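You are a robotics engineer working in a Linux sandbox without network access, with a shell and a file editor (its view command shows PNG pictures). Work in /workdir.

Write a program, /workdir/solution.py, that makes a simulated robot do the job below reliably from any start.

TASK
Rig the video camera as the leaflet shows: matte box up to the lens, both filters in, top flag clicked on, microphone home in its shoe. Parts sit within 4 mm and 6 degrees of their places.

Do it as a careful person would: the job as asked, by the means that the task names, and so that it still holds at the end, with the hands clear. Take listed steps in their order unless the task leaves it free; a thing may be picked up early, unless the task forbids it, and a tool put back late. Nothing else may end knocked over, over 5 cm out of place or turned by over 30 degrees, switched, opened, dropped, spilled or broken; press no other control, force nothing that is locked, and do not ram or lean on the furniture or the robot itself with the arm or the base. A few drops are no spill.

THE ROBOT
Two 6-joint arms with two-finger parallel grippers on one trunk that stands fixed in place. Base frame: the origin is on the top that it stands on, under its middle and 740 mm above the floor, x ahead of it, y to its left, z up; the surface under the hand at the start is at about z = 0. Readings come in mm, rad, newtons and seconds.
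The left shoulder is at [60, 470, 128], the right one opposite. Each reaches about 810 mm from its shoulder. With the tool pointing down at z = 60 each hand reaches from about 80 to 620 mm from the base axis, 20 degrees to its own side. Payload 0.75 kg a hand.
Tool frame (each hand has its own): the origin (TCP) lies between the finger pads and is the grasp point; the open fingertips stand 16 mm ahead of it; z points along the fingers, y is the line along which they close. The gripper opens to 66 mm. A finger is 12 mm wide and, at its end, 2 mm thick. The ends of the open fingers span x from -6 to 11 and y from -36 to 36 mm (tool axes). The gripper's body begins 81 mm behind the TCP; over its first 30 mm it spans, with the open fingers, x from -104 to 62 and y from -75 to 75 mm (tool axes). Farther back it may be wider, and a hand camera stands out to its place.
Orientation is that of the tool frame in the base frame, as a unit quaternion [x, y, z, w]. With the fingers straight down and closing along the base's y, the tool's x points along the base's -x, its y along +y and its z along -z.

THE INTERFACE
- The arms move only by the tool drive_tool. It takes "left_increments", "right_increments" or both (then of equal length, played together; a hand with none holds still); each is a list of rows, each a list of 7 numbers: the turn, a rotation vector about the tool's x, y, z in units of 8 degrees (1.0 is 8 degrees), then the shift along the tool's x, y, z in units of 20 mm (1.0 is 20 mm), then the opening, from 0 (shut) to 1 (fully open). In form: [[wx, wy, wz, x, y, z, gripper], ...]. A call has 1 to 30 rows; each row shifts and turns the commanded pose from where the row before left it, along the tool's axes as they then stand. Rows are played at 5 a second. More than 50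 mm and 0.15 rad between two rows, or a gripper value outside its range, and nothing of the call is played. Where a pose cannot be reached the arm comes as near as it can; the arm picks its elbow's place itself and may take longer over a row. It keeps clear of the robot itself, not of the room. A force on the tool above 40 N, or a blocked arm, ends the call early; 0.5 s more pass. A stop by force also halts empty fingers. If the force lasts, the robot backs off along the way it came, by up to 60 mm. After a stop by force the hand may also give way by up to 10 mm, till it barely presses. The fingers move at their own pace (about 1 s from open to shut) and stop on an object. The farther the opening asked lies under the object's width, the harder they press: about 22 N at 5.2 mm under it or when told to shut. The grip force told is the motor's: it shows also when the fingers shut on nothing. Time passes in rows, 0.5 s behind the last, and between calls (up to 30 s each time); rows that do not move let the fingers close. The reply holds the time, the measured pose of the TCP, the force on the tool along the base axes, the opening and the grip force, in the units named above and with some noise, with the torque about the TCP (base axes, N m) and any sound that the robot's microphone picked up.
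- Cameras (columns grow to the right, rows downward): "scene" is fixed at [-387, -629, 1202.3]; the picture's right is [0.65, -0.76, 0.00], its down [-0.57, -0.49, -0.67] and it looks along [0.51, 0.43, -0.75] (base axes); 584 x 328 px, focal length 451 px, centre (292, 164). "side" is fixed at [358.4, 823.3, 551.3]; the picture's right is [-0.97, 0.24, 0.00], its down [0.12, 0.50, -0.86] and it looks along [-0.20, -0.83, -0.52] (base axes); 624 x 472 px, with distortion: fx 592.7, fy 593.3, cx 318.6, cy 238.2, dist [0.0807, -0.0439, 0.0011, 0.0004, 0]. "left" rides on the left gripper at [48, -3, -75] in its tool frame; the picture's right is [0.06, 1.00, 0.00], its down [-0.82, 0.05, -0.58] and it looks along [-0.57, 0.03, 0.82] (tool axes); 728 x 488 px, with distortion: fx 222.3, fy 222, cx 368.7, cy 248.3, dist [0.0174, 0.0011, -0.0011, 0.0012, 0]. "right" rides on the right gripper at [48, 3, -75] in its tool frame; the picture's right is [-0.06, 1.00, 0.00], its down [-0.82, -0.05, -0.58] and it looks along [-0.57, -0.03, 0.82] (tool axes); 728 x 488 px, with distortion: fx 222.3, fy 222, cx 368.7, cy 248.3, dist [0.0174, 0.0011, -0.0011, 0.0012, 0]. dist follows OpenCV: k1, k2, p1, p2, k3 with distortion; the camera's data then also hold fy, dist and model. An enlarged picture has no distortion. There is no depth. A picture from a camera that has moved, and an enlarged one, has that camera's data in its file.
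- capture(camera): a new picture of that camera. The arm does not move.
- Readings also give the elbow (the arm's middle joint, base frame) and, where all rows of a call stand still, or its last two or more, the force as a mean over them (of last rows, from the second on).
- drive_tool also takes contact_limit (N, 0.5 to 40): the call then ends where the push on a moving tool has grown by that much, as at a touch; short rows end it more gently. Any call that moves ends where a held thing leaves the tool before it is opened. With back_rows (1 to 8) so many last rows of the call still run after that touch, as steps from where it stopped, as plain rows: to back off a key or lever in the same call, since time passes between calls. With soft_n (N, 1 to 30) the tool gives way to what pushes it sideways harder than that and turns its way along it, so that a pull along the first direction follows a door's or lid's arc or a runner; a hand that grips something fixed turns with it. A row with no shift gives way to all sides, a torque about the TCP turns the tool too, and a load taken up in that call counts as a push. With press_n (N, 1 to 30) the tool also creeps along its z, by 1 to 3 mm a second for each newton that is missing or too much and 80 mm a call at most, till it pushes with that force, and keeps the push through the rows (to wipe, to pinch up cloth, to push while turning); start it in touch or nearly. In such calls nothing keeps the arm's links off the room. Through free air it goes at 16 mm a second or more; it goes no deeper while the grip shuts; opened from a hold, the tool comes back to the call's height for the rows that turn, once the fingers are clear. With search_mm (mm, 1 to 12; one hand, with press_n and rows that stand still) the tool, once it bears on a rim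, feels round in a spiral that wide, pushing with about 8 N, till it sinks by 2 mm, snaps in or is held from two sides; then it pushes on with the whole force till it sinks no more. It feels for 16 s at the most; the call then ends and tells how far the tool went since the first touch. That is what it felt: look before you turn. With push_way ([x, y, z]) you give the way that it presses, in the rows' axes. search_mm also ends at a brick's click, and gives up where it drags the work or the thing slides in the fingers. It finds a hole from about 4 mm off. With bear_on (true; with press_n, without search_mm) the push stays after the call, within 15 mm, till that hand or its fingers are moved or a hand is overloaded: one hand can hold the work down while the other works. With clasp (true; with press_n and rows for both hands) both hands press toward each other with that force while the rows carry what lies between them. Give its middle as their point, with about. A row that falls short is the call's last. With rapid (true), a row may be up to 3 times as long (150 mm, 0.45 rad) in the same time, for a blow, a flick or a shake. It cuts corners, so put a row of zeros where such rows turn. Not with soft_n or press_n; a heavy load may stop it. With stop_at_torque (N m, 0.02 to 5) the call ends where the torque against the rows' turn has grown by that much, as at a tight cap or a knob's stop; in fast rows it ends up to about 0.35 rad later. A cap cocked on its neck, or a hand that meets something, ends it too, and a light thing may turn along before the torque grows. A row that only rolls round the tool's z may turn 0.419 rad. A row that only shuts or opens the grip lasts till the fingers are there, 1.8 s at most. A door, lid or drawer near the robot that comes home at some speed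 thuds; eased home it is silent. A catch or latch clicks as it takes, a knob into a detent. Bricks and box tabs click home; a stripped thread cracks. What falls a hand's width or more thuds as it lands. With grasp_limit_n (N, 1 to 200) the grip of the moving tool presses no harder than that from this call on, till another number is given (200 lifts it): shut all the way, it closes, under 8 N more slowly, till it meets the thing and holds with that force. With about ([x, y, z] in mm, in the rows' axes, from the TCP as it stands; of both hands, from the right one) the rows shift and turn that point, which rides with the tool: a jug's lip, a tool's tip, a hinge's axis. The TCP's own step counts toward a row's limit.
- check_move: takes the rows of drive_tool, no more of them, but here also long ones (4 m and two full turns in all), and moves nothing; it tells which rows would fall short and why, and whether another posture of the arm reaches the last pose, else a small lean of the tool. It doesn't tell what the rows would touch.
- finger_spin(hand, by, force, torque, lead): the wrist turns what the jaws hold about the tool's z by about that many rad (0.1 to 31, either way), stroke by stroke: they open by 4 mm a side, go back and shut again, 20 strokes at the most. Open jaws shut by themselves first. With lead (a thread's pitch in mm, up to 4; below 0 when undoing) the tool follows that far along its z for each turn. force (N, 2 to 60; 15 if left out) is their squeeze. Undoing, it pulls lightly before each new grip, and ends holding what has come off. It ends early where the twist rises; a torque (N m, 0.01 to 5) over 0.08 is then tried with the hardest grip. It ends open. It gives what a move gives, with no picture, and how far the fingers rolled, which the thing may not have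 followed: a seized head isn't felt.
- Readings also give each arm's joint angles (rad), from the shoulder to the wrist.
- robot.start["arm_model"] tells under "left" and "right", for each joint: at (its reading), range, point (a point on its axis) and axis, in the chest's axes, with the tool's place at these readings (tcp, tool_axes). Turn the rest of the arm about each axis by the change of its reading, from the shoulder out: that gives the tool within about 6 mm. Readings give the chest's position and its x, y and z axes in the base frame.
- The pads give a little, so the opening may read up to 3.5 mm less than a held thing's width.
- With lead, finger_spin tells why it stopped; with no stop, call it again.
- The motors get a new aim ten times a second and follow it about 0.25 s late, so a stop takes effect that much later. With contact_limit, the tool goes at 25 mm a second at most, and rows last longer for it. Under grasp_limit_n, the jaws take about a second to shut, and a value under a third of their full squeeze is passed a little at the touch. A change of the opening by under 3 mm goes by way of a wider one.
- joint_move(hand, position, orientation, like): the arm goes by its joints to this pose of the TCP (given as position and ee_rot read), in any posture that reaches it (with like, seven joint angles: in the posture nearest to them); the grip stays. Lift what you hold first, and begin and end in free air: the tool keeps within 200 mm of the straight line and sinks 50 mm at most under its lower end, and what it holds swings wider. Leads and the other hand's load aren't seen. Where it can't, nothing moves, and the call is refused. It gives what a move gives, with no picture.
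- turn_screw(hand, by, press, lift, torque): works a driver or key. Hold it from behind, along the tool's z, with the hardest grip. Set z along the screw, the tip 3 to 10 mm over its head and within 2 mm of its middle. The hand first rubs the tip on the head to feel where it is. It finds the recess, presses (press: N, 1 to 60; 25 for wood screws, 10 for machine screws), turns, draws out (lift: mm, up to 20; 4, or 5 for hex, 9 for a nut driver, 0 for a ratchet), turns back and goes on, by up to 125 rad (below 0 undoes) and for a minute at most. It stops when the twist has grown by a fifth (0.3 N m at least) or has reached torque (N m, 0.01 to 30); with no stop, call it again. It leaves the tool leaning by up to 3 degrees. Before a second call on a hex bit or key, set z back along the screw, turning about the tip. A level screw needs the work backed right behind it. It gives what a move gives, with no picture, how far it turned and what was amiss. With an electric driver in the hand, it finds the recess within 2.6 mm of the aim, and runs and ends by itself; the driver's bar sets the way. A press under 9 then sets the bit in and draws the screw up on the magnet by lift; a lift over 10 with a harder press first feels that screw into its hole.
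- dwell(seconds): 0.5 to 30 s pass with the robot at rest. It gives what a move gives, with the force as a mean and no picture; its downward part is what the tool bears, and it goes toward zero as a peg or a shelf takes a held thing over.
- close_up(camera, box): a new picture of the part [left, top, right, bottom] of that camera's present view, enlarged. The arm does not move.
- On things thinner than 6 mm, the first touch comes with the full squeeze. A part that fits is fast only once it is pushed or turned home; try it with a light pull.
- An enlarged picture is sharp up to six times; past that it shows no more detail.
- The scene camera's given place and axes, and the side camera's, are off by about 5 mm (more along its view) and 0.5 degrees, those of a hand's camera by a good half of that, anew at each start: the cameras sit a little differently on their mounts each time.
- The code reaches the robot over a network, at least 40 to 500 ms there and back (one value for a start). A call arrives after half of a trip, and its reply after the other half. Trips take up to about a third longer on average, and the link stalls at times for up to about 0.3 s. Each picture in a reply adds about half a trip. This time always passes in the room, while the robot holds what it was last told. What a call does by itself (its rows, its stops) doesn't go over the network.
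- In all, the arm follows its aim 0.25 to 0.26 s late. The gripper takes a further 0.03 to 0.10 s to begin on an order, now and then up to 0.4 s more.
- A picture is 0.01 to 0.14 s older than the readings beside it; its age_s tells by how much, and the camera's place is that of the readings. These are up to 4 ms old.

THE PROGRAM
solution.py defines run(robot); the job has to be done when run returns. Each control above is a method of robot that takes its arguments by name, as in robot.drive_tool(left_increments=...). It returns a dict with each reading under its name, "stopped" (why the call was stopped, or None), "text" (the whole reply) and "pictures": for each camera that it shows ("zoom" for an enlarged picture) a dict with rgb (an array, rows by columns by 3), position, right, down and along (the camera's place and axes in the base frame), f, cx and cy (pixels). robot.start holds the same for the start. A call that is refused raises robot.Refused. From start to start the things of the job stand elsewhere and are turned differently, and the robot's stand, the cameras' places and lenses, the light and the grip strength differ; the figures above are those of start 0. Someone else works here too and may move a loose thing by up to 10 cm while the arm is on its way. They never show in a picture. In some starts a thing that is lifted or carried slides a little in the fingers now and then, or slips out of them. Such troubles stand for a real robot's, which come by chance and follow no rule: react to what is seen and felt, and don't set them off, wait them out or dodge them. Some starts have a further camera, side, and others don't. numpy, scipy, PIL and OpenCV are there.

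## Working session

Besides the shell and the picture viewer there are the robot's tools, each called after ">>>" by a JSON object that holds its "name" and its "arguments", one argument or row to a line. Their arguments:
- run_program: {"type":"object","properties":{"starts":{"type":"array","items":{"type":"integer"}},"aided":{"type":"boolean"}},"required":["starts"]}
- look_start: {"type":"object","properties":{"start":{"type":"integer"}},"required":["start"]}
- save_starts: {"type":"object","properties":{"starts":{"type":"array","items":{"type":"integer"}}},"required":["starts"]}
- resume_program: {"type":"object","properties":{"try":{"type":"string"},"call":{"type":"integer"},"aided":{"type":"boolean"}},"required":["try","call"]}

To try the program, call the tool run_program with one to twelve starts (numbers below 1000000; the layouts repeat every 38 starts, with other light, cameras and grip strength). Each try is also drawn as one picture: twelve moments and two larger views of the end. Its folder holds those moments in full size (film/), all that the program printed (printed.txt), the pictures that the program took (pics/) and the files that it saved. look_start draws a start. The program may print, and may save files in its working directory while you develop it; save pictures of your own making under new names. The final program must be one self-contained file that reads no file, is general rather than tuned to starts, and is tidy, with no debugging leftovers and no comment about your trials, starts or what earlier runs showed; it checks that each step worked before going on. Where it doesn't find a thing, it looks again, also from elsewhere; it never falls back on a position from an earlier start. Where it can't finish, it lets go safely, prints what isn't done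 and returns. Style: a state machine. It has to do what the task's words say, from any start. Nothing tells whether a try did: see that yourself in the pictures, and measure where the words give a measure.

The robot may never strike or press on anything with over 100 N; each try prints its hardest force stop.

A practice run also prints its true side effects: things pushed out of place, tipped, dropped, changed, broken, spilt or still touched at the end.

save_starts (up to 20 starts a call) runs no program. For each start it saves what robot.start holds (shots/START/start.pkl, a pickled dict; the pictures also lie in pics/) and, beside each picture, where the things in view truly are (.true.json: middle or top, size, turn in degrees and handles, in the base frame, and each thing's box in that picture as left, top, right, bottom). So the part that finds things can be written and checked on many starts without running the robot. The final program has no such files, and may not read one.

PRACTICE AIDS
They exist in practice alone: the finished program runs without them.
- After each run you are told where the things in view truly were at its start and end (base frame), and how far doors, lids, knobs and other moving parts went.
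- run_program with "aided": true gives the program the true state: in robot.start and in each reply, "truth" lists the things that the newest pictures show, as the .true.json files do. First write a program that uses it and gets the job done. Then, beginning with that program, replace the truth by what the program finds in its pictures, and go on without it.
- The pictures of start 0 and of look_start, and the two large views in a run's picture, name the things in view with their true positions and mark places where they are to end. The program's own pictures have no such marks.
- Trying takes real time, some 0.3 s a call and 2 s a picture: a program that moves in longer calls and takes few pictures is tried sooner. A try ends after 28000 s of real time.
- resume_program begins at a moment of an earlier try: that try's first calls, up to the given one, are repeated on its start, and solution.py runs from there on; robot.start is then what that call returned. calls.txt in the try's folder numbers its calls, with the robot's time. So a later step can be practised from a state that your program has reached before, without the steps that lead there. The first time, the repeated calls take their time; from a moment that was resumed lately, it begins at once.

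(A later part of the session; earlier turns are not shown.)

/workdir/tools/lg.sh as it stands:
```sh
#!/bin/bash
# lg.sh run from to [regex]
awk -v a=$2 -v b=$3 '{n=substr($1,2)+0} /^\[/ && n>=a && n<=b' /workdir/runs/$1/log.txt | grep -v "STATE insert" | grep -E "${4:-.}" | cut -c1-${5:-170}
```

```bash
cd /workdir; wc -l src/*; tools/lg.sh 050_start221 0 1761 "err|SETBACK|PLAN|STATE (obs|rel)" 220 | head -120
```

```text
   115 src/a_geom.py
   172 src/b_shape.py
   147 src/c_models.py
   143 src/d_image.py
   187 src/e_arm.py
   293 src/f_world.py
   108 src/g_search.py
    90 src/g_vision.py
   108 src/h_plan.py
   329 src/j_hands.py
   206 src/k_find.py
   185 src/l_fit.py
   346 src/m_job.py
  2429 total
[50 67s] PLAN [50] +Z0(322,-160,75) ? r56 lean0 >fit
[71 106s] STATE observe box right gap 55.40 (-0.6 0.2 -0.1 | 0.5 -0.6 0.1)
[75 121s]  err d-14.7 (80.6 -0.5 0.8 | -0.2 0.4 -0.0) grip (-0.7 0.1 -0.3 | 0.3 -0.4 0.1) b0 lag0.0
[78 126s]  err d-5.4 (71.3 -0.8 -1.4 | -0.3 -0.2 -0.3) grip (-0.7 0.1 -0.4 | 0.3 -0.4 0.1) b0 lag0.0
[87 146s]  err d6.0 (60.0 -0.0 -0.0 | 0.3 0.6 -0.0) grip (-0.6 0.1 -0.4 | 0.3 -0.4 0.0) b0 lag1.3
[91 156s]  err d14.1 (51.9 0.0 0.4 | 0.2 0.6 0.1) grip (-0.6 0.1 -0.5 | 0.4 -0.6 0.1) b0 lag2.5
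[94 162s]  err d32.2 (33.8 -0.2 0.6 | 0.0 0.0 0.0) grip (-0.6 0.1 -0.5 | 0.5 -0.7 0.1) b0 lag1.3
[97 167s]  err d53.0 (13.0 0.3 0.4 | -0.1 0.5 -0.0) grip (-0.6 0.1 -0.4 | 0.5 -0.7 0.2) b0 lag1.6
[100 172s]  err d65.7 (0.2 -0.3 0.5 | -0.1 0.2 -0.2) grip (-0.6 0.0 -0.6 | 0.6 -0.6 -0.1) b0 lag1.2
[104 178s]  err d65.7 (0.2 -0.1 0.1 | -0.1 0.2 -0.0) grip (-0.6 -0.0 -0.6 | 0.5 -0.6 -0.1) b0 lag1.4
[104 178s] STATE release box right gap 55.40 (-0.6 -0.0 -0.6 | 0.5 -0.6 -0.1)
[108 185s]  err d65.9 (0.1 -0.0 -0.0 | 0.0 0.2 0.0) grip  b0 lag1.4
[118 213s] PLAN [118] +Z0(493,244,59) ? l26 lean36 >fit
[143 255s] STATE observe red left gap 24.80 (0.7 -0.1 -3.5 | -0.3 -0.1 0.2)
[147 266s]  err d-14.8 (1.1 -5.1 95.8 | 0.1 -1.4 0.0) box (0.1 -0.0 -0.1 | -0.1 0.0 -0.1) grip (0.7 -0.2 -3.6 | -0.4 -0.1 0.2) b0 lag0.0
[150 271s]  err d-1.9 (-0.9 1.2 82.9 | 3.0 0.3 0.1) box (0.1 -0.0 -0.0 | -0.1 -0.0 -0.1) grip (0.7 -0.1 -3.5 | -0.3 -0.1 0.2) b0 lag0.0
[159 290s]  err d4.8 (-0.4 0.1 76.2 | 2.7 -1.0 -0.1) box (0.1 -0.1 -0.0 | -0.0 -0.0 -0.2) grip (1.0 -0.1 -3.7 | -0.4 -1.6 0.2) b0 lag1.5
[163 300s]  err d9.7 (-0.9 0.5 71.3 | 2.9 -0.8 -0.0) box (-0.2 -0.2 0.0 | 0.0 0.0 -0.1) grip (1.0 -0.3 -4.3 | -0.6 -3.0 -0.0) b0 lag2.3
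[166 305s]  err d24.0 (-0.2 -0.2 57.0 | -0.0 -1.7 -0.2) box (-0.2 -0.1 0.0 | -0.1 0.3 0.1) grip (1.6 0.4 -4.7 | -0.4 -4.6 0.1) b0 lag2.1
[169 310s]  err d43.4 (-0.3 0.0 37.6 | 0.2 -0.9 -0.5) box (-0.2 -0.1 -0.0 | -0.2 -0.0 0.4) grip (2.0 0.5 -5.1 | -0.5 -5.8 -0.0) b0 lag1.9
[172 316s]  err d58.0 (-0.7 0.6 23.0 | 0.4 -0.2 -0.4) box (0.6 -0.1 -0.1 | -0.4 -0.6 0.2) grip (1.8 0.6 -4.9 | -0.3 -5.4 -0.0) b0 lag2.1
[175 321s]  err d75.4 (-0.7 0.5 5.6 | 0.5 -0.0 -0.3) box (0.5 -0.1 0.1 | -0.4 -0.7 0.1) grip (1.6 -0.1 -4.3 | -0.3 -5.6 -0.1) b0 lag2.3
[178 326s]  err d79.5 (-0.9 0.5 1.5 | 0.5 0.1 -0.4) box (0.5 -0.1 0.2 | -0.4 -0.7 0.2) grip (1.5 0.0 -4.2 | -0.1 -5.5 -0.2) b0 lag2.7
[182 333s]  err d80.7 (-0.8 0.4 0.3 | 0.5 0.0 -0.5) box (0.4 -0.3 0.3 | -0.4 -0.7 0.1) grip (1.4 -0.2 -4.0 | -0.2 -5.6 -0.3) b0 lag3.3
[182 333s] STATE release red left gap 24.80 (1.4 -0.2 -4.0 | -0.2 -5.6 -0.3)
[186 340s]  err d80.6 (1.2 -0.2 0.4 | -0.0 -0.5 0.1) box (1.6 -0.2 0.1 | -0.4 0.3 0.0) grip  b0 lag3.3
[196 368s] PLAN [196] +Z0(485,293,60) ? l26 lean44 >fit
[223 412s] STATE observe blue left gap 24.80 (-1.9 -0.0 -1.8 | 0.7 0.1 0.5)
[227 421s]  err d-18.3 (-0.7 -2.5 99.3 | -2.9 -0.1 0.0) box (1.9 -0.3 0.1 | -0.2 0.3 0.1) grip (-2.0 -0.0 -1.9 | 0.7 0.1 0.6) b0 lag0.0
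[230 426s]  err d-2.5 (-0.6 -3.2 83.5 | -3.2 0.3 -0.3) box (2.0 -0.2 0.1 | -0.2 0.2 0.1) grip (-1.9 -0.0 -2.0 | 0.6 0.0 0.4) b0 lag0.0
[237 442s]  err d4.1 (-0.5 -2.8 76.9 | -3.2 0.4 -0.9) box (1.7 -0.1 0.2 | -0.2 0.1 0.6) grip (-1.9 -0.1 -1.9 | 0.6 0.1 0.4) b0 lag0.7
[241 451s]  err d8.3 (-0.7 -0.6 72.7 | -3.3 0.6 0.1) box (-0.1 -0.4 0.4 | -0.0 -0.3 0.5) grip (-2.1 -0.1 -1.9 | 0.7 0.6 0.5) b0 lag1.3
[244 456s]  err d17.7 (1.8 -0.2 63.3 | 0.2 -0.8 -0.2) box (-0.2 -0.4 0.1 | -0.1 0.3 -0.0) grip (-2.0 -0.1 -1.6 | 0.7 0.6 0.4) b0 lag1.1
[247 462s]  err d36.1 (0.4 -0.4 44.9 | -0.0 -1.1 0.1) box (-0.0 -0.4 0.2 | -0.1 0.3 0.1) grip (-2.2 0.0 -1.7 | 0.8 1.4 0.3) b0 lag1.4
[250 467s]  err d52.7 (1.0 -0.4 28.3 | -0.0 -1.5 0.1) box (-0.3 -0.9 0.2 | 0.3 0.3 -0.0) grip (-2.4 -0.0 -1.7 | 1.1 2.5 0.3) b0 lag1.5
[253 473s]  err d69.4 (-0.4 -0.7 11.6 | -0.2 0.0 0.1) box (-0.1 -1.0 0.2 | 0.3 0.1 -0.2) grip (-2.1 -0.1 -2.1 | 0.9 2.3 0.4) b0 lag2.3
[256 478s]  err d81.1 (2.1 -0.5 -0.1 | -0.3 -1.5 -0.3) box (-1.2 -0.8 0.0 | 0.3 0.8 0.0) grip (-2.6 -0.2 -1.9 | 1.0 3.2 0.2) b0 lag1.5
[260 484s]  err d81.1 (0.9 -0.6 -0.1 | -0.3 -0.9 0.1) box (-1.5 -0.6 -0.1 | 0.2 0.9 0.2) grip (-2.4 -0.2 -1.9 | 1.1 2.7 0.4) b0 lag1.6
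[260 484s] STATE release blue left gap 24.80 (-2.4 -0.2 -1.9 | 1.1 2.7 0.4)
[264 491s]  err d80.9 (1.3 -0.4 0.1 | -0.1 -0.9 -0.1) box (-0.4 -0.4 0.1 | -0.0 0.6 0.0) grip  b0 lag1.6
[280 517s] PLAN [280] +Z0(122,-326,8) ? r42 lean4 >fit
[300 552s] STATE observe flag right gap 41.10 (-2.7 0.3 0.3 | 0.9 8.1 -0.0)
[306 565s]  err d-18.7 (0.8 1.3 26.9 | 0.0 0.6 -0.5) box (0.4 -0.4 0.0 | -0.1 0.0 -0.4) grip (-2.8 0.4 0.4 | 0.9 8.5 -0.1) b0 lag0.0
[310 570s]  err d-7.0 (-1.3 -0.7 15.2 | 0.3 0.4 -0.1) box (-0.0 -0.3 0.1 | -0.2 0.4 -0.2) grip (-2.9 0.3 0.4 | 0.9 8.5 -0.1) b0 lag0.0
[318 586s]  err d4.2 (0.4 0.1 3.9 | 0.1 0.1 0.9) box (0.4 -0.3 0.2 | -0.3 0.1 -1.0) grip (-2.9 0.3 0.7 | 0.8 8.7 -0.0) b0 lag2.3
[323 594s]  err d8.1 (-0.2 -0.0 0.1 | 0.4 -0.4 0.7) box (0.1 -0.2 0.5 | -0.3 0.4 -0.7) grip (-3.0 0.3 0.6 | 0.8 8.6 -0.0) b0 lag4.4
[323 594s] STATE release flag right gap 41.10 (-3.0 0.3 0.6 | 0.8 8.6 -0.0)
[327 602s]  err d7.9 (-0.3 -0.2 0.3 | 0.5 -0.5 0.6) box (0.2 -0.2 0.4 | -0.3 0.5 -0.5) grip  b0 lag4.4
[337 630s] PLAN [337] +Z0(242,383,22) ? l23 lean0 >fit
[348 655s] SETBACK the microphone is no longer in the hand
[384 740s] PLAN [384] +Z47(255,444,24) ? l23 lean37 >fit
[406 780s] STATE observe mic left gap 21.40 (-0.5 1.0 -0.7 | 10.6 -0.2 -0.7)
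[410 789s]  err d-13.4 (-43.4 0.8 18.6 | 8.0 -0.7 -0.7) grip (-0.4 1.2 -0.6 | 11.7 -0.2 -0.8) b0 lag0.0
[413 795s]  err d-3.6 (-33.6 -1.4 5.7 | 0.1 -0.1 -0.3) grip (-0.6 1.2 -0.4 | 11.7 -0.5 -0.8) b0 lag0.0
[420 811s]  err d-0.0 (-30.0 -0.2 0.3 | -0.3 -0.0 0.0) grip (-0.5 1.2 -0.5 | 11.6 -0.5 -0.9) b0 lag1.3
[423 815s]  err d-2.6 (-32.6 -0.8 2.7 | -0.5 -0.4 0.2) grip (-0.5 1.3 -0.7 | 11.2 -0.4 -1.0) b1 lag0.0
[429 830s]  err d-0.1 (-30.1 -3.0 -0.2 | -4.8 0.1 0.3) grip (-0.5 0.6 -0.8 | 6.6 -0.5 -0.5) b1 lag1.1
[432 834s]  err d-3.6 (-33.6 -1.7 2.6 | -3.0 -0.1 0.1) grip (-0.5 0.1 -0.8 | 3.9 -0.5 -0.1) b2 lag0.0
[441 853s]  err d0.3 (-29.7 -1.1 1.7 | -0.3 0.1 -0.4) grip (-0.1 0.1 -0.8 | 3.7 -0.8 -0.2) b2 lag1.8
[444 857s]  err d-3.1 (-33.1 -2.1 3.5 | 0.1 -0.6 -0.3) grip (-0.1 0.2 -1.1 | 3.8 -0.6 -0.3) b3 lag0.0
[453 878s]  err d2.2 (-27.8 -2.3 3.8 | 0.1 -0.6 -0.1) grip (-0.2 0.2 -1.2 | 3.9 -0.6 -0.3) b3 lag0.8
[456 882s]  err d-3.5 (-33.5 -2.4 4.0 | 0.4 -0.1 -0.3) grip (-0.0 0.1 -1.0 | 4.4 -0.7 -0.3) b4 lag0.0
[464 900s]  err d2.2 (-27.8 -2.0 3.2 | -0.7 -0.7 0.1) grip (-0.1 0.1 -1.0 | 3.9 -0.7 -0.3) b4 lag1.3
[467 905s]  err d-4.3 (-34.3 -1.2 4.5 | -0.5 -0.3 0.1) grip (0.0 0.2 -1.3 | 3.3 -0.5 -0.3) b5 lag0.0
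[474 922s]  err d2.3 (-27.7 -0.6 2.3 | -0.4 -0.3 -0.1) grip (0.1 0.1 -1.1 | 2.9 -0.9 -0.3) b5 lag1.1
[479 935s]  err d2.1 (-27.9 1.0 1.3 | -0.7 0.1 0.5) grip (0.2 -0.0 -1.2 | 2.2 -1.1 -0.2) b5 lag1.8
[482 939s]  err d1.1 (-28.9 0.1 1.9 | 0.5 -0.3 0.2) grip (0.1 -0.1 -1.0 | 2.7 -1.1 -0.2) b6 lag1.8
[487 952s]  err d2.2 (-27.8 -0.0 2.2 | 0.1 -0.3 0.3) grip (-0.2 -0.1 -0.9 | 2.9 -1.0 -0.2) b6 lag2.6
[492 966s]  err d2.3 (-27.7 -0.1 2.2 | -0.2 -0.0 0.2) grip (-0.1 -0.0 -0.9 | 2.9 -1.2 -0.2) b6 lag3.0
[495 970s]  err d1.2 (-28.8 -1.9 3.3 | 0.4 -0.7 -0.1) grip (-0.1 0.1 -1.1 | 3.1 -1.2 -0.3) b7 lag3.0
[500 984s]  err d2.2 (-27.8 -0.2 2.0 | -0.6 -0.5 0.4) grip (0.1 -0.0 -1.1 | 2.4 -1.1 -0.2) b7 lag3.0
[503 987s]  err d0.5 (-29.5 1.3 0.4 | -0.2 -0.5 0.2) grip (0.1 -0.1 -1.0 | 2.4 -0.9 -0.2) b8 lag3.0
[508 1001s]  err d2.4 (-27.6 -0.3 3.3 | 0.1 -0.4 0.0) grip (0.0 -0.1 -0.9 | 2.6 -0.9 -0.2) b8 lag3.0
[513 1014s]  err d2.5 (-27.5 -0.0 3.2 | -0.4 -0.0 0.1) grip (0.1 -0.1 -1.0 | 2.5 -1.0 -0.2) b8 lag3.0
[516 1018s]  err d-0.6 (-30.6 -3.3 2.3 | 0.8 -0.4 -0.3) grip (-0.1 0.1 -1.1 | 3.3 -0.9 -0.4) b9 lag3.0
[521 1032s]  err d2.4 (-27.6 -2.5 4.6 | -0.0 -0.7 -0.0) grip (0.0 0.1 -1.2 | 3.3 -1.0 -0.4) b9 lag3.0
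[524 1036s]  err d-5.7 (-35.7 -0.3 1.2 | -1.3 0.0 0.0) grip (0.1 -0.1 -1.1 | 2.5 -0.8 -0.2) b10 lag0.0
[534 1059s]  err d1.8 (-28.2 -0.3 2.1 | -0.3 -0.2 -0.1) grip (0.1 -0.1 -1.0 | 2.4 -1.1 -0.2) b10 lag2.4
[539 1072s]  err d2.3 (-27.7 -0.7 2.8 | -0.2 -0.2 0.1) grip (0.0 -0.1 -0.8 | 2.3 -1.3 -0.2) b10 lag2.1
[542 1076s]  err d-0.5 (-30.5 -0.8 0.7 | -0.5 -0.0 0.1) grip (-0.0 -0.0 -1.0 | 2.1 -1.2 -0.2) b11 lag2.1
[547 1089s]  err d2.0 (-28.0 -2.2 3.4 | -0.3 -0.1 0.1) grip (0.0 -0.1 -1.0 | 1.9 -1.3 -0.2) b11 lag2.1
[550 1093s]  err d-4.4 (-34.4 -1.3 4.7 | -0.0 -0.4 0.0) grip (0.0 -0.2 -0.9 | 1.9 -1.3 -0.1) b12 lag0.0
[560 1115s]  err d2.5 (-27.5 -2.4 3.7 | 0.3 -0.6 0.0) grip (-0.1 -0.2 -0.9 | 2.4 -1.1 -0.2) b12 lag1.8
[563 1119s]  err d-4.8 (-34.8 -0.2 5.5 | -0.5 0.0 -0.1) grip (0.0 0.0 -0.9 | 2.1 -1.5 -0.1) b13 lag0.0
[571 1138s]  err d1.9 (-28.1 -0.6 2.6 | -0.6 -0.4 -0.0) grip (-0.0 -0.1 -1.0 | 1.6 -1.4 -0.1) b13 lag1.2
[576 1152s]  err d2.0 (-28.0 0.6 3.0 | -0.2 -0.2 -0.0) grip (0.1 -0.2 -1.1 | 1.4 -1.5 -0.1) b13 lag1.9
[579 1156s]  err d-0.5 (-30.5 -1.6 2.6 | 1.0 -0.4 -0.0) grip (0.1 -0.2 -1.1 | 2.2 -1.2 -0.2) b14 lag1.9
[584 1169s]  err d2.5 (-27.5 -2.1 3.5 | 0.1 -0.6 0.0) grip (-0.1 -0.1 -1.0 | 2.4 -1.2 -0.2) b14 lag1.9
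[587 1173s]  err d-5.2 (-35.2 -1.4 6.0 | -0.1 -0.5 0.1) grip (0.1 -0.0 -1.3 | 2.3 -1.2 -0.3) b15 lag0.0
[591 1182s] SETBACK the microphone does not go in
[605 1204s] STATE observe mic left gap 21.40 (0.1 0.8 -1.5 | 8.3 -5.6 -1.1)
[609 1213s]  err d-13.0 (-43.0 1.1 13.2 | 3.6 0.4 0.1) grip (0.2 0.7 -1.5 | 7.6 -5.6 -1.0) b0 lag0.0
[614 1218s]  err d-3.7 (-33.7 -1.8 5.0 | -0.5 -0.3 0.1) grip (0.0 0.6 -1.5 | 7.0 -5.5 -0.9) b0 lag0.0
[621 1234s]  err d0.3 (-29.7 0.2 1.0 | 0.4 0.2 -0.1) grip (0.1 0.7 -1.5 | 7.5 -5.8 -1.0) b0 lag2.3
[624 1238s]  err d-2.1 (-32.1 -1.6 2.9 | -0.1 -0.0 -0.1) grip (0.1 0.8 -1.6 | 7.3 -5.8 -1.0) b1 lag0.0
[632 1256s]  err d1.8 (-28.2 -1.5 3.4 | -0.2 -0.2 -0.2) grip (0.1 0.7 -1.6 | 7.1 -6.0 -0.9) b1 lag1.3
[635 1260s]  err d-2.9 (-32.9 -1.3 4.6 | 0.0 0.0 0.0) grip (0.1 0.6 -1.5 | 7.3 -5.9 -0.9) b2 lag0.0
[645 1281s]  err d2.2 (-27.8 -1.6 3.2 | -0.1 -0.2 -0.2) grip (0.1 0.6 -1.4 | 7.4 -6.0 -0.9) b2 lag1.1
[650 1293s]  err d2.1 (-27.9 -0.6 2.7 | -0.1 0.1 -0.2) grip (0.1 0.7 -1.4 | 7.4 -6.2 -0.9) b2 lag1.8
[653 1296s]  err d1.3 (-28.7 -1.5 3.1 | -0.3 -0.5 0.0) grip (0.0 0.8 -1.5 | 7.1 -6.3 -0.9) b3 lag1.8
[658 1310s]  err d1.7 (-28.3 -0.5 3.2 | -0.4 -0.2 0.1) grip (0.1 0.7 -1.6 | 6.9 -6.4 -0.9) b3 lag3.0
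[661 1314s]  err d1.2 (-28.8 -0.4 2.8 | 0.5 -0.6 0.6) grip (0.1 0.6 -1.5 | 7.2 -6.4 -1.0) b4 lag3.0
[666 1328s]  err d1.9 (-28.1 -0.9 2.6 | -0.6 -0.0 0.0) grip (0.1 0.7 -1.4 | 7.2 -6.5 -0.9) b4 lag3.0
[669 1332s]  err d1.6 (-28.4 -0.8 3.2 | -0.2 -0.5 0.2) grip (0.1 0.7 -1.5 | 6.9 -6.6 -1.0) b5 lag3.0
[674 1346s]  err d1.7 (-28.3 0.1 3.2 | -0.3 0.1 0.3) grip (0.2 0.7 -1.6 | 6.7 -6.8 -0.9) b5 lag3.0
[677 1350s]  err d1.1 (-28.9 0.4 2.9 | 0.5 -0.3 0.5) grip (0.2 0.6 -1.6 | 7.0 -6.7 -1.0) b6 lag3.0
[682 1363s]  err d2.0 (-28.0 -0.4 2.7 | -0.4 0.2 0.1) grip (0.1 0.6 -1.5 | 7.1 -6.9 -1.0) b6 lag3.0
[685 1367s]  err d0.7 (-29.3 -2.4 3.1 | -0.4 -0.6 0.4) grip (0.1 0.7 -1.6 | 6.8 -6.9 -0.9) b7 lag3.0
[690 1381s]  err d1.5 (-28.5 -1.8 3.4 | -0.3 -0.2 -0.0) grip (0.1 0.7 -1.6 | 6.7 -7.1 -1.0) b7 lag3.0
[693 1384s]  err d-1.6 (-31.6 0.2 2.9 | -0.1 0.1 0.1) grip (0.2 0.6 -1.5 | 7.0 -7.0 -1.0) b8 lag0.0
[703 1406s]  err d2.2 (-27.8 1.0 3.2 | -0.0 0.0 0.1) grip (0.3 0.6 -1.6 | 7.0 -7.5 -1.0) b8 lag1.1
[708 1420s]  err d2.2 (-27.8 1.6 2.9 | -0.0 0.1 0.1) grip (0.2 0.6 -1.5 | 7.0 -7.8 -0.9) b8 lag1.6
[711 1423s]  err d1.6 (-28.4 -3.6 3.0 | 0.2 -0.4 0.3) grip (0.2 0.6 -1.6 | 6.6 -7.8 -0.9) b9 lag1.6
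[716 1437s]  err d2.1 (-27.9 -3.0 2.8 | -0.7 1.1 -1.5) grip (0.6 0.6 -1.9 | 6.2 -9.9 -0.9) b9 lag2.3
[719 1441s]  err d-0.8 (-30.8 0.4 1.1 | 0.2 0.3 0.2) grip (0.6 0.5 -1.8 | 6.3 -10.0 -0.9) b10 lag0.0
[729 1463s]  err d1.9 (-28.1 -1.2 2.7 | -0.3 -0.4 0.3) grip (0.4 0.5 -1.6 | 6.2 -10.1 -0.9) b10 lag1.9
[734 1477s]  err d2.0 (-28.0 -0.3 2.7 | -0.3 -0.0 -0.4) grip (0.5 0.5 -1.6 | 6.2 -10.6 -0.9) b10 lag3.0
[737 1480s]  err d1.7 (-28.3 -1.0 3.3 | 0.1 -0.7 0.0) grip (0.5 0.5 -1.7 | 5.8 -10.6 -0.9) b11 lag3.0
[742 1494s]  err d1.7 (-28.3 -0.7 3.4 | -0.5 0.8 -0.6) grip (0.8 0.5 -1.9 | 5.6 -11.8 -0.9) b11 lag3.0
[745 1498s]  err d1.6 (-28.4 -0.4 2.9 | 0.8 -0.7 0.4) grip (0.8 0.4 -1.8 | 5.7 -11.8 -0.9) b12 lag3.0
```

```bash
cd /workdir; cat src/m_job.py
```

```text
# --------------------------------------------------------------------- job

class Job:
    """The state machine: each state does one step, checks it, and returns the next state or raises a Setback."""

    def __init__(self, robot):
        self.robot, self.sounds = robot, []
        self.arms = {hand: Arm(robot, hand, self.sounds) for hand in OTHER}
        self.world = World(self.arms)
        self.vision = Vision(robot, self.world)
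        self.hands = Hands(self.world, self.vision)
        self.finder = Finder(self.hands)
        self.name = self.work = self.origin = self.errand = self.target = None
        self.reviewed = False
        self.attempts, self.refits = collections.Counter(), collections.Counter()
        self.setbacks = self.fumbles = 0

    def run(self):
        state, ways_out = self.survey, {self.give_up: self.retire, self.retire: self.report, self.report: None}
        while state:
            try:
                state = state()
            except (Setback, self.robot.Refused, ValueError, IndexError) as setback:
                print(f'{state.__name__}: {setback}')
                self.setbacks += 1
                state = ways_out.get(state, self.recover if self.setbacks < 16 else self.give_up)

    def mounted(self, name):
        return name in self.world.things() and self.world.parent[name] == PLACES[name][0]

    def seated(self, name, mm):
        """Whether a part is on the rig and that near its place."""
        miss = self.hands.miss(name)
        return self.mounted(name) and norm(miss[:3]) < mm and norm(miss[3:]) < 5 * DEG

    def fast(self, name):
        """Whether a part has no catch, or its catch was last heard to take and not to let go."""
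        return name != 'flag' or self.sounds[-1:] in (['click'], ['snap'])

    def due(self, name):
        """Whether a part needs work; less is asked of one that has been pushed home again and again."""
        refits = self.refits[name]
        return not (self.seated(name, 2.2 if refits < 2 else 3.5) and (self.fast(name) or refits > 3))

    def holding(self):
        return self.work is not None and self.world.parent[self.work.name] == self.work.hand

    def eye_part(self):
        """Has the working hand's camera confirm the part where it lies; tells what it saw."""
        parent = self.world.parent[self.name]
        return self.vision.look(self.work.hand, [parent, self.name] if parent in SHAPES else [self.name])

    def eye_load(self):
        """Checks, by the fingers' gap and a picture, that the part is in the hand."""
        if not self.work.gauge():
            raise Setback(f'the {TITLES[self.name]} is not held as it should be')

    def let_go(self, parent):
        """Opens the hand on a part that rests on `parent`, and draws back from it."""
        work = self.work
        work.arm.grip(min(work.grip.opening, work.grip.width + (6 if work.name == 'blue' else 10)))
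        self.world.attach(work.name, parent)
        self.world.loosen(work.name, spread6(1.5, 1.5), shift(*SHAPES[work.name].middle))
        self.hands.glide(work.hand, backed(self.world.where(work.hand), 45), pace=6, free=False)
        work.arm.opening, self.fumbles = Arm.FULL_GAP, 0

    def put_down(self, parent, place):
        """Lowers the held part onto a place, given in the frame of what will bear it, and lets go."""
        work, world = self.work, self.world
        place = world.where(parent) @ place
        above = shift(z=LIFT) @ place @ world.where(work.hand, work.name)
        self.hands.goto(work.hand, world.joints_for(work.hand, above))
        work.gauge()
        work.move(shift(z=-1) @ place @ world.where(work.hand, work.name))
        self.let_go(parent)

    # States

    def survey(self):
        """Finds the rig, takes each arm's bearings from it, makes sure of the leaflet, and finds the parts."""
        self.hands.park(*self.arms)
        if not self.finder.find(['leaflet', 'rig']) and 'rig' in self.world.lost:
            self.finder.confirm('leaflet')
            raise Setback('the video camera was not found')
        self.world.unsettle('rig', 2, 1)
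        for hand in self.arms:
            if not self.finder.orient(hand):
                self.finder.lose('rig')
                raise Setback(f'the {hand} hand does not see the video camera')
            self.hands.park(hand)
        if self.work is None:
            self.world.bench = self.world.where('rig')[:2, 3] + BENCH
            self.finder.confirm('leaflet')
            self.hands.park(*self.arms)
        self.finder.find(['red', 'blue', 'box', 'mic', 'flag'])
        for hand in self.arms:
            self.hands.park(hand)
            self.vision.look(hand, [name for name in self.world.things() if name != 'leaflet'])
        return self.choose

    def choose(self):
        """Picks the first part, in the leaflet's order, that is not in its place."""
        self.name = next(filter(self.due, PARTS), None)
        if self.name is None:
            return self.report if self.reviewed else self.review
        self.attempts[self.name] += 1
        self.refits[self.name] += self.mounted(self.name)
        if self.attempts[self.name] > 14:
            return self.give_up
        if self.name == 'box' and self.mounted('flag'):
            self.name = 'flag'
        self.reviewed = False
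        if not self.finder.find(['rig', self.name]):
            raise Setback(f'the {TITLES[self.name]} or the video camera was not found')
        if self.hands.engaged(self.name):
            self.world.attach(self.name, PLACES[self.name][0])
        return self.plan

    def plan(self):
        """Chooses a hand and a grip: to fit the part at once, else to set it down better, else to drag it clear."""
        hands, name = self.hands, self.name
        hands.park(*self.arms)
        ways = [(self.carry, lambda: hands.choose_grip(name, hands.options(name))),
                (self.set_down, lambda: hands.choose_layover(name, hands.options(name), PARTS[name].ups))]
        if self.world.parent[name] is None:
            wedged = name in self.finder.fallen and self.fumbles == 2
            ways.insert(0 if wedged else 2, (self.drag, lambda: hands.choose_drag(name)))
        for errand, choose in ways:
            chosen = choose()
            if chosen:
                self.errand, self.work, self.target = errand, Fitting(hands, name, *chosen[:2]), chosen[2]
                return self.approach
        raise Setback(f'no hand gets at the {TITLES[name]}')

    def approach(self):
        """Brings the open fingers round the part, looking at it again at each step."""
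        work, world = self.work, self.world
        self.hands.failed_grips.append((work.hand, world.joints_for(work.hand, work.pick_up())))
        work.arm.opening = work.grip.opening
        self.hands.goto(work.hand, world.joints_for(work.hand, work.pick_up(STANDOFF)))
        for back, pace in ((22, 7), (0, 3)):
            if self.name not in self.eye_part() or self.hands.glide(work.hand, work.pick_up(back), pace=pace):
                return self.relocate
        if self.name not in self.eye_part() or norm((work.pick_up() - world.where(work.hand))[:3, 3]) > 7:
            return self.relocate
        self.hands.trim(work.hand, work.pick_up(), np.eye(4), spread6((1.2, 0.8, 1.2), 0.7))
        return self.drag if self.errand == self.drag else self.grasp

    def relocate(self):
        """The part is not where it was, or the hand did not get to it: backs off and looks afresh."""
        hand, last = self.work.hand, self.world.where(self.name)
        self.hands.glide(hand, backed(self.world.where(hand), 40), pace=7, free=False)
        self.hands.goto(hand, Room(self.world, hand).raised(self.work.arm.q, 90, 50))
        seen = self.eye_part()
        self.fumbles = self.fumbles + 1 if self.name in seen else 0
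        if not seen:
            self.finder.lose(self.name)
        elif self.name not in seen:
            self.finder.drop(self.name, last)
        if self.name not in self.finder.fallen:
            self.finder.spot(hand, [self.name])
        if not self.finder.find([self.name]):
            self.finder.drop(self.name, last)
        return self.choose

    def drag(self):
        """Draws a part that no hand can get round into the open, with the shut fingertips on its back."""
        work, hands = self.work, self.hands
        start, end = (shift(z=-4) @ T @ work.grip.pose for T in (self.world.where(self.name), self.target))
        work.arm.creep(hands.stations(work.hand, [start, end]), 4, False, (-3 * Z, PAD))
        hands.glide(work.hand, backed(self.world.where(work.hand), 45), pace=6, free=False)
        work.arm.opening, self.fumbles = Arm.FULL_GAP, 0
        self.finder.drop(self.name, self.target)
        return self.choose

    def grasp(self):
        """Shuts the fingers on the part. One that is on the rig already only needs to be pushed home."""
        work, world, mounted = self.work, self.world, self.mounted(self.name)
        work.arm.grip(0)
        self.fumbles = 0
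        self.origin = world.parent[self.name], world.value[self.name]
        world.attach(self.name, work.hand)
        self.eye_load()
        self.hands.failed_grips.clear()
        self.finder.fallen.pop(self.name, None)
        return self.observe if mounted else self.lift

    def lift(self):
        """Raises the part till it is clear of what it stood on or in."""
        work = self.work
        for height, enough in ((LIFT, 8), (20, 0), (20, 0), (20, 0)):
            if Room(self.world, work.hand, alone=True).clearance(work.arm.q) < enough:
                work.move(shift(z=height) @ self.world.where(work.hand), pace=3)
                self.eye_load()
        return self.errand

    def set_down(self):
        """Leaves a part that lay badly, or sits badly in the hand, on the table, to take it anew."""
        work, ups = self.work, PARTS[self.name].ups
        if work.slipped():
            ups = ups + [unit(k * Z - work.hold()[:3, 2]) for k in (3, 1, 0)]
        self.hands.park(OTHER[work.hand])
        chosen = self.hands.choose_layover(self.name, [work.as_held()], ups)
        parent, place = (None, chosen[2]) if chosen else self.origin
        self.hands.failed_spots.append((self.world.where(parent) @ place)[:3, 3])
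        self.put_down(parent, place)
        self.hands.failed_spots.pop()
        if parent is None:
            self.finder.fallen[self.name] = place
        return self.choose

    def carry(self):
        """Brings the part to its opening, with a halt on the way to see that it still sits well."""
        work, free = self.work, OTHER[self.work.hand]
        if not any(self.vision.look(camera, ['rig']) for camera in (free, *self.vision.fixed, work.hand)):
            self.finder.lose('rig')
        if not self.finder.find(['rig'], [free]):
            raise Setback('the video camera was not found')
        self.hands.park(free)
        for out in (36, 14, 14):
            if work.slipped() and not self.hands.choose_grip(self.name, [work.as_held()]):
                return self.set_down
            q = self.world.joints_for(work.hand, shift(z=out * (self.name == 'mic')) @ work.goal(-out))
            if abs(q - work.arm.q) @ Arm.LEVER > 15 and (out < 20 or work.arm.leeway(q) > 0.1):
                self.hands.goto(work.hand, q)
                self.eye_load()
                work.look(work.hand)
        return self.observe

    def observe(self):
        """Brings the free hand's camera to the opening, and lines the part up with it."""
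        work = self.work
        reserved = [self.world.joints_for(work.hand, work.goal(work.part.slide))]
        before = self.hands.home(self.name, work.part.slide + 4)
        self.hands.watch(OTHER[work.hand], (self.name, work.host), apply(before, work.part.nose),
                         work.part.across @ before[:3, :3].T, reserved)
        work.inspect()
        work.hold_on_arrival = work.hold()
        if not work.engaged():
            work.line_up()
        return self.insert

    def insert(self):
        """Slides the part in, one measured step at a time."""
        work = self.work
        if work.nearly_home():
            return self.seat
        if work.balks > 14:
            raise Setback(f'the {TITLES[self.name]} does not go in')
        work.advance()
        return self.insert

    def seat(self):
        """Presses the part, harder each time, till it is seen at its stop and, if it is the flag, has clicked."""
        work = self.work
        for attempt in range(7):
            work.press(2 + attempt * (0.3 if self.fast(self.name) else 2.0))
            if work.shortfall() < 0.7 + 0.25 * attempt and self.fast(self.name):
                break
        return self.release

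    def release(self):
        """Lets go, and measures where the part has stayed."""
        self.let_go(self.work.host)
        self.work.inspect()
        return self.check_box

    def check_box(self):
        """Takes a close look at how the matte box meets the lens, since it slides at a touch."""
        world, hand = self.world, self.work.hand
        self.hands.park(OTHER[hand])
        spot = apply(world.where('rig'), LENS_FRONT)
        self.hands.watch(hand, ('box', 'rig'), spot, world.where('rig')[:3, :1].T)
        world.loosen('box', spread6((1.5, 0.3, 0.3), 0.4), shift(*SHAPES['box'].middle))
        for radius in (130, 70):
            self.vision.look(hand, ['rig', 'box'], spot + radius * directions(30))
            if self.hands.engaged('box'):
                self.hands.confine('box')
        return self.choose

    def review(self):
        """Sees that each part is still on the finished rig, and takes the hands away."""
        hands = self.work.hand, OTHER[self.work.hand]
        for name, part in PARTS.items():
            self.world.loosen(name, spread6(0.1 + 0.5 * abs(part.way), 0.2))
        seen = self.vision.look(hands[0], ['rig', *PARTS])
        for hand in hands:
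            for name in PARTS:
                spot = apply(self.world.where(name), SHAPES[name].middle)
                if name not in seen and self.hands.watch(hand, (name, 'rig'), spot, np.eye(3)):
                    seen += self.vision.look(hand, ['rig', *PARTS]) + self.vision.look(hand, [name])
            self.hands.park(hand)
        for name in reversed(PARTS):
            if name not in seen:
                self.finder.drop(name, self.world.where(name))
        self.reviewed = True
        return self.choose

    def recover(self):
        """After a setback: goes on with a part that is still held, else starts afresh."""
        work = self.work
        for arm in self.arms.values():
            arm.unlearn()
        if self.holding() and work.held():
            known = work.gauge()
            if work.engaged() and not (known and work.back_out()):
                return self.release
            self.hands.visit(Room(self.world, OTHER[work.hand]), [self.hands.lookout(OTHER[work.hand])])
            self.work = Fitting(self.hands, self.name, work.hand, work.grip)
            self.fumbles += 1
            if self.fumbles > 1:
                self.errand = self.set_down
            return self.lift if known else self.set_down
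        if self.holding():
            self.let_go(None)
            self.finder.drop(self.name, self.world.where(self.name))
            self.finder.find([self.name])
        elif self.name in self.finder.fallen and self.name in self.world.things():
            self.finder.drop(self.name, self.world.where(self.name))
        return self.survey

    def give_up(self):
        """Puts a held part back where it came from, unless it has entered its opening."""
        if self.holding() and self.work.held() and not self.work.engaged():
            self.put_down(*self.origin)
        return self.retire

    def retire(self):
        """Lowers what is still held onto whatever lies under it, lets go, and takes the hands away."""
        work = self.work
        if self.holding():
            room, T = Room(self.world, work.hand), self.world.where(work.hand)
            while work.held() and T[2, 3] > 0 and room.clearance(self.world.joints_for(work.hand, T)) > 4:
                T = shift(z=-4) @ T
            self.hands.glide(work.hand, T, pace=6, free=False)
            self.let_go(work.host if work.held() and work.engaged() else None)
        self.hands.park(*self.arms)
        return self.report

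    def report(self):
        undone = [TITLES[name] for name in PARTS if not (self.seated(name, 4) and self.fast(name))]
        print('Not in place: ' + ', '.join(undone) if undone else 'The video camera is rigged.')


def run(robot):
    Job(robot).run()
```

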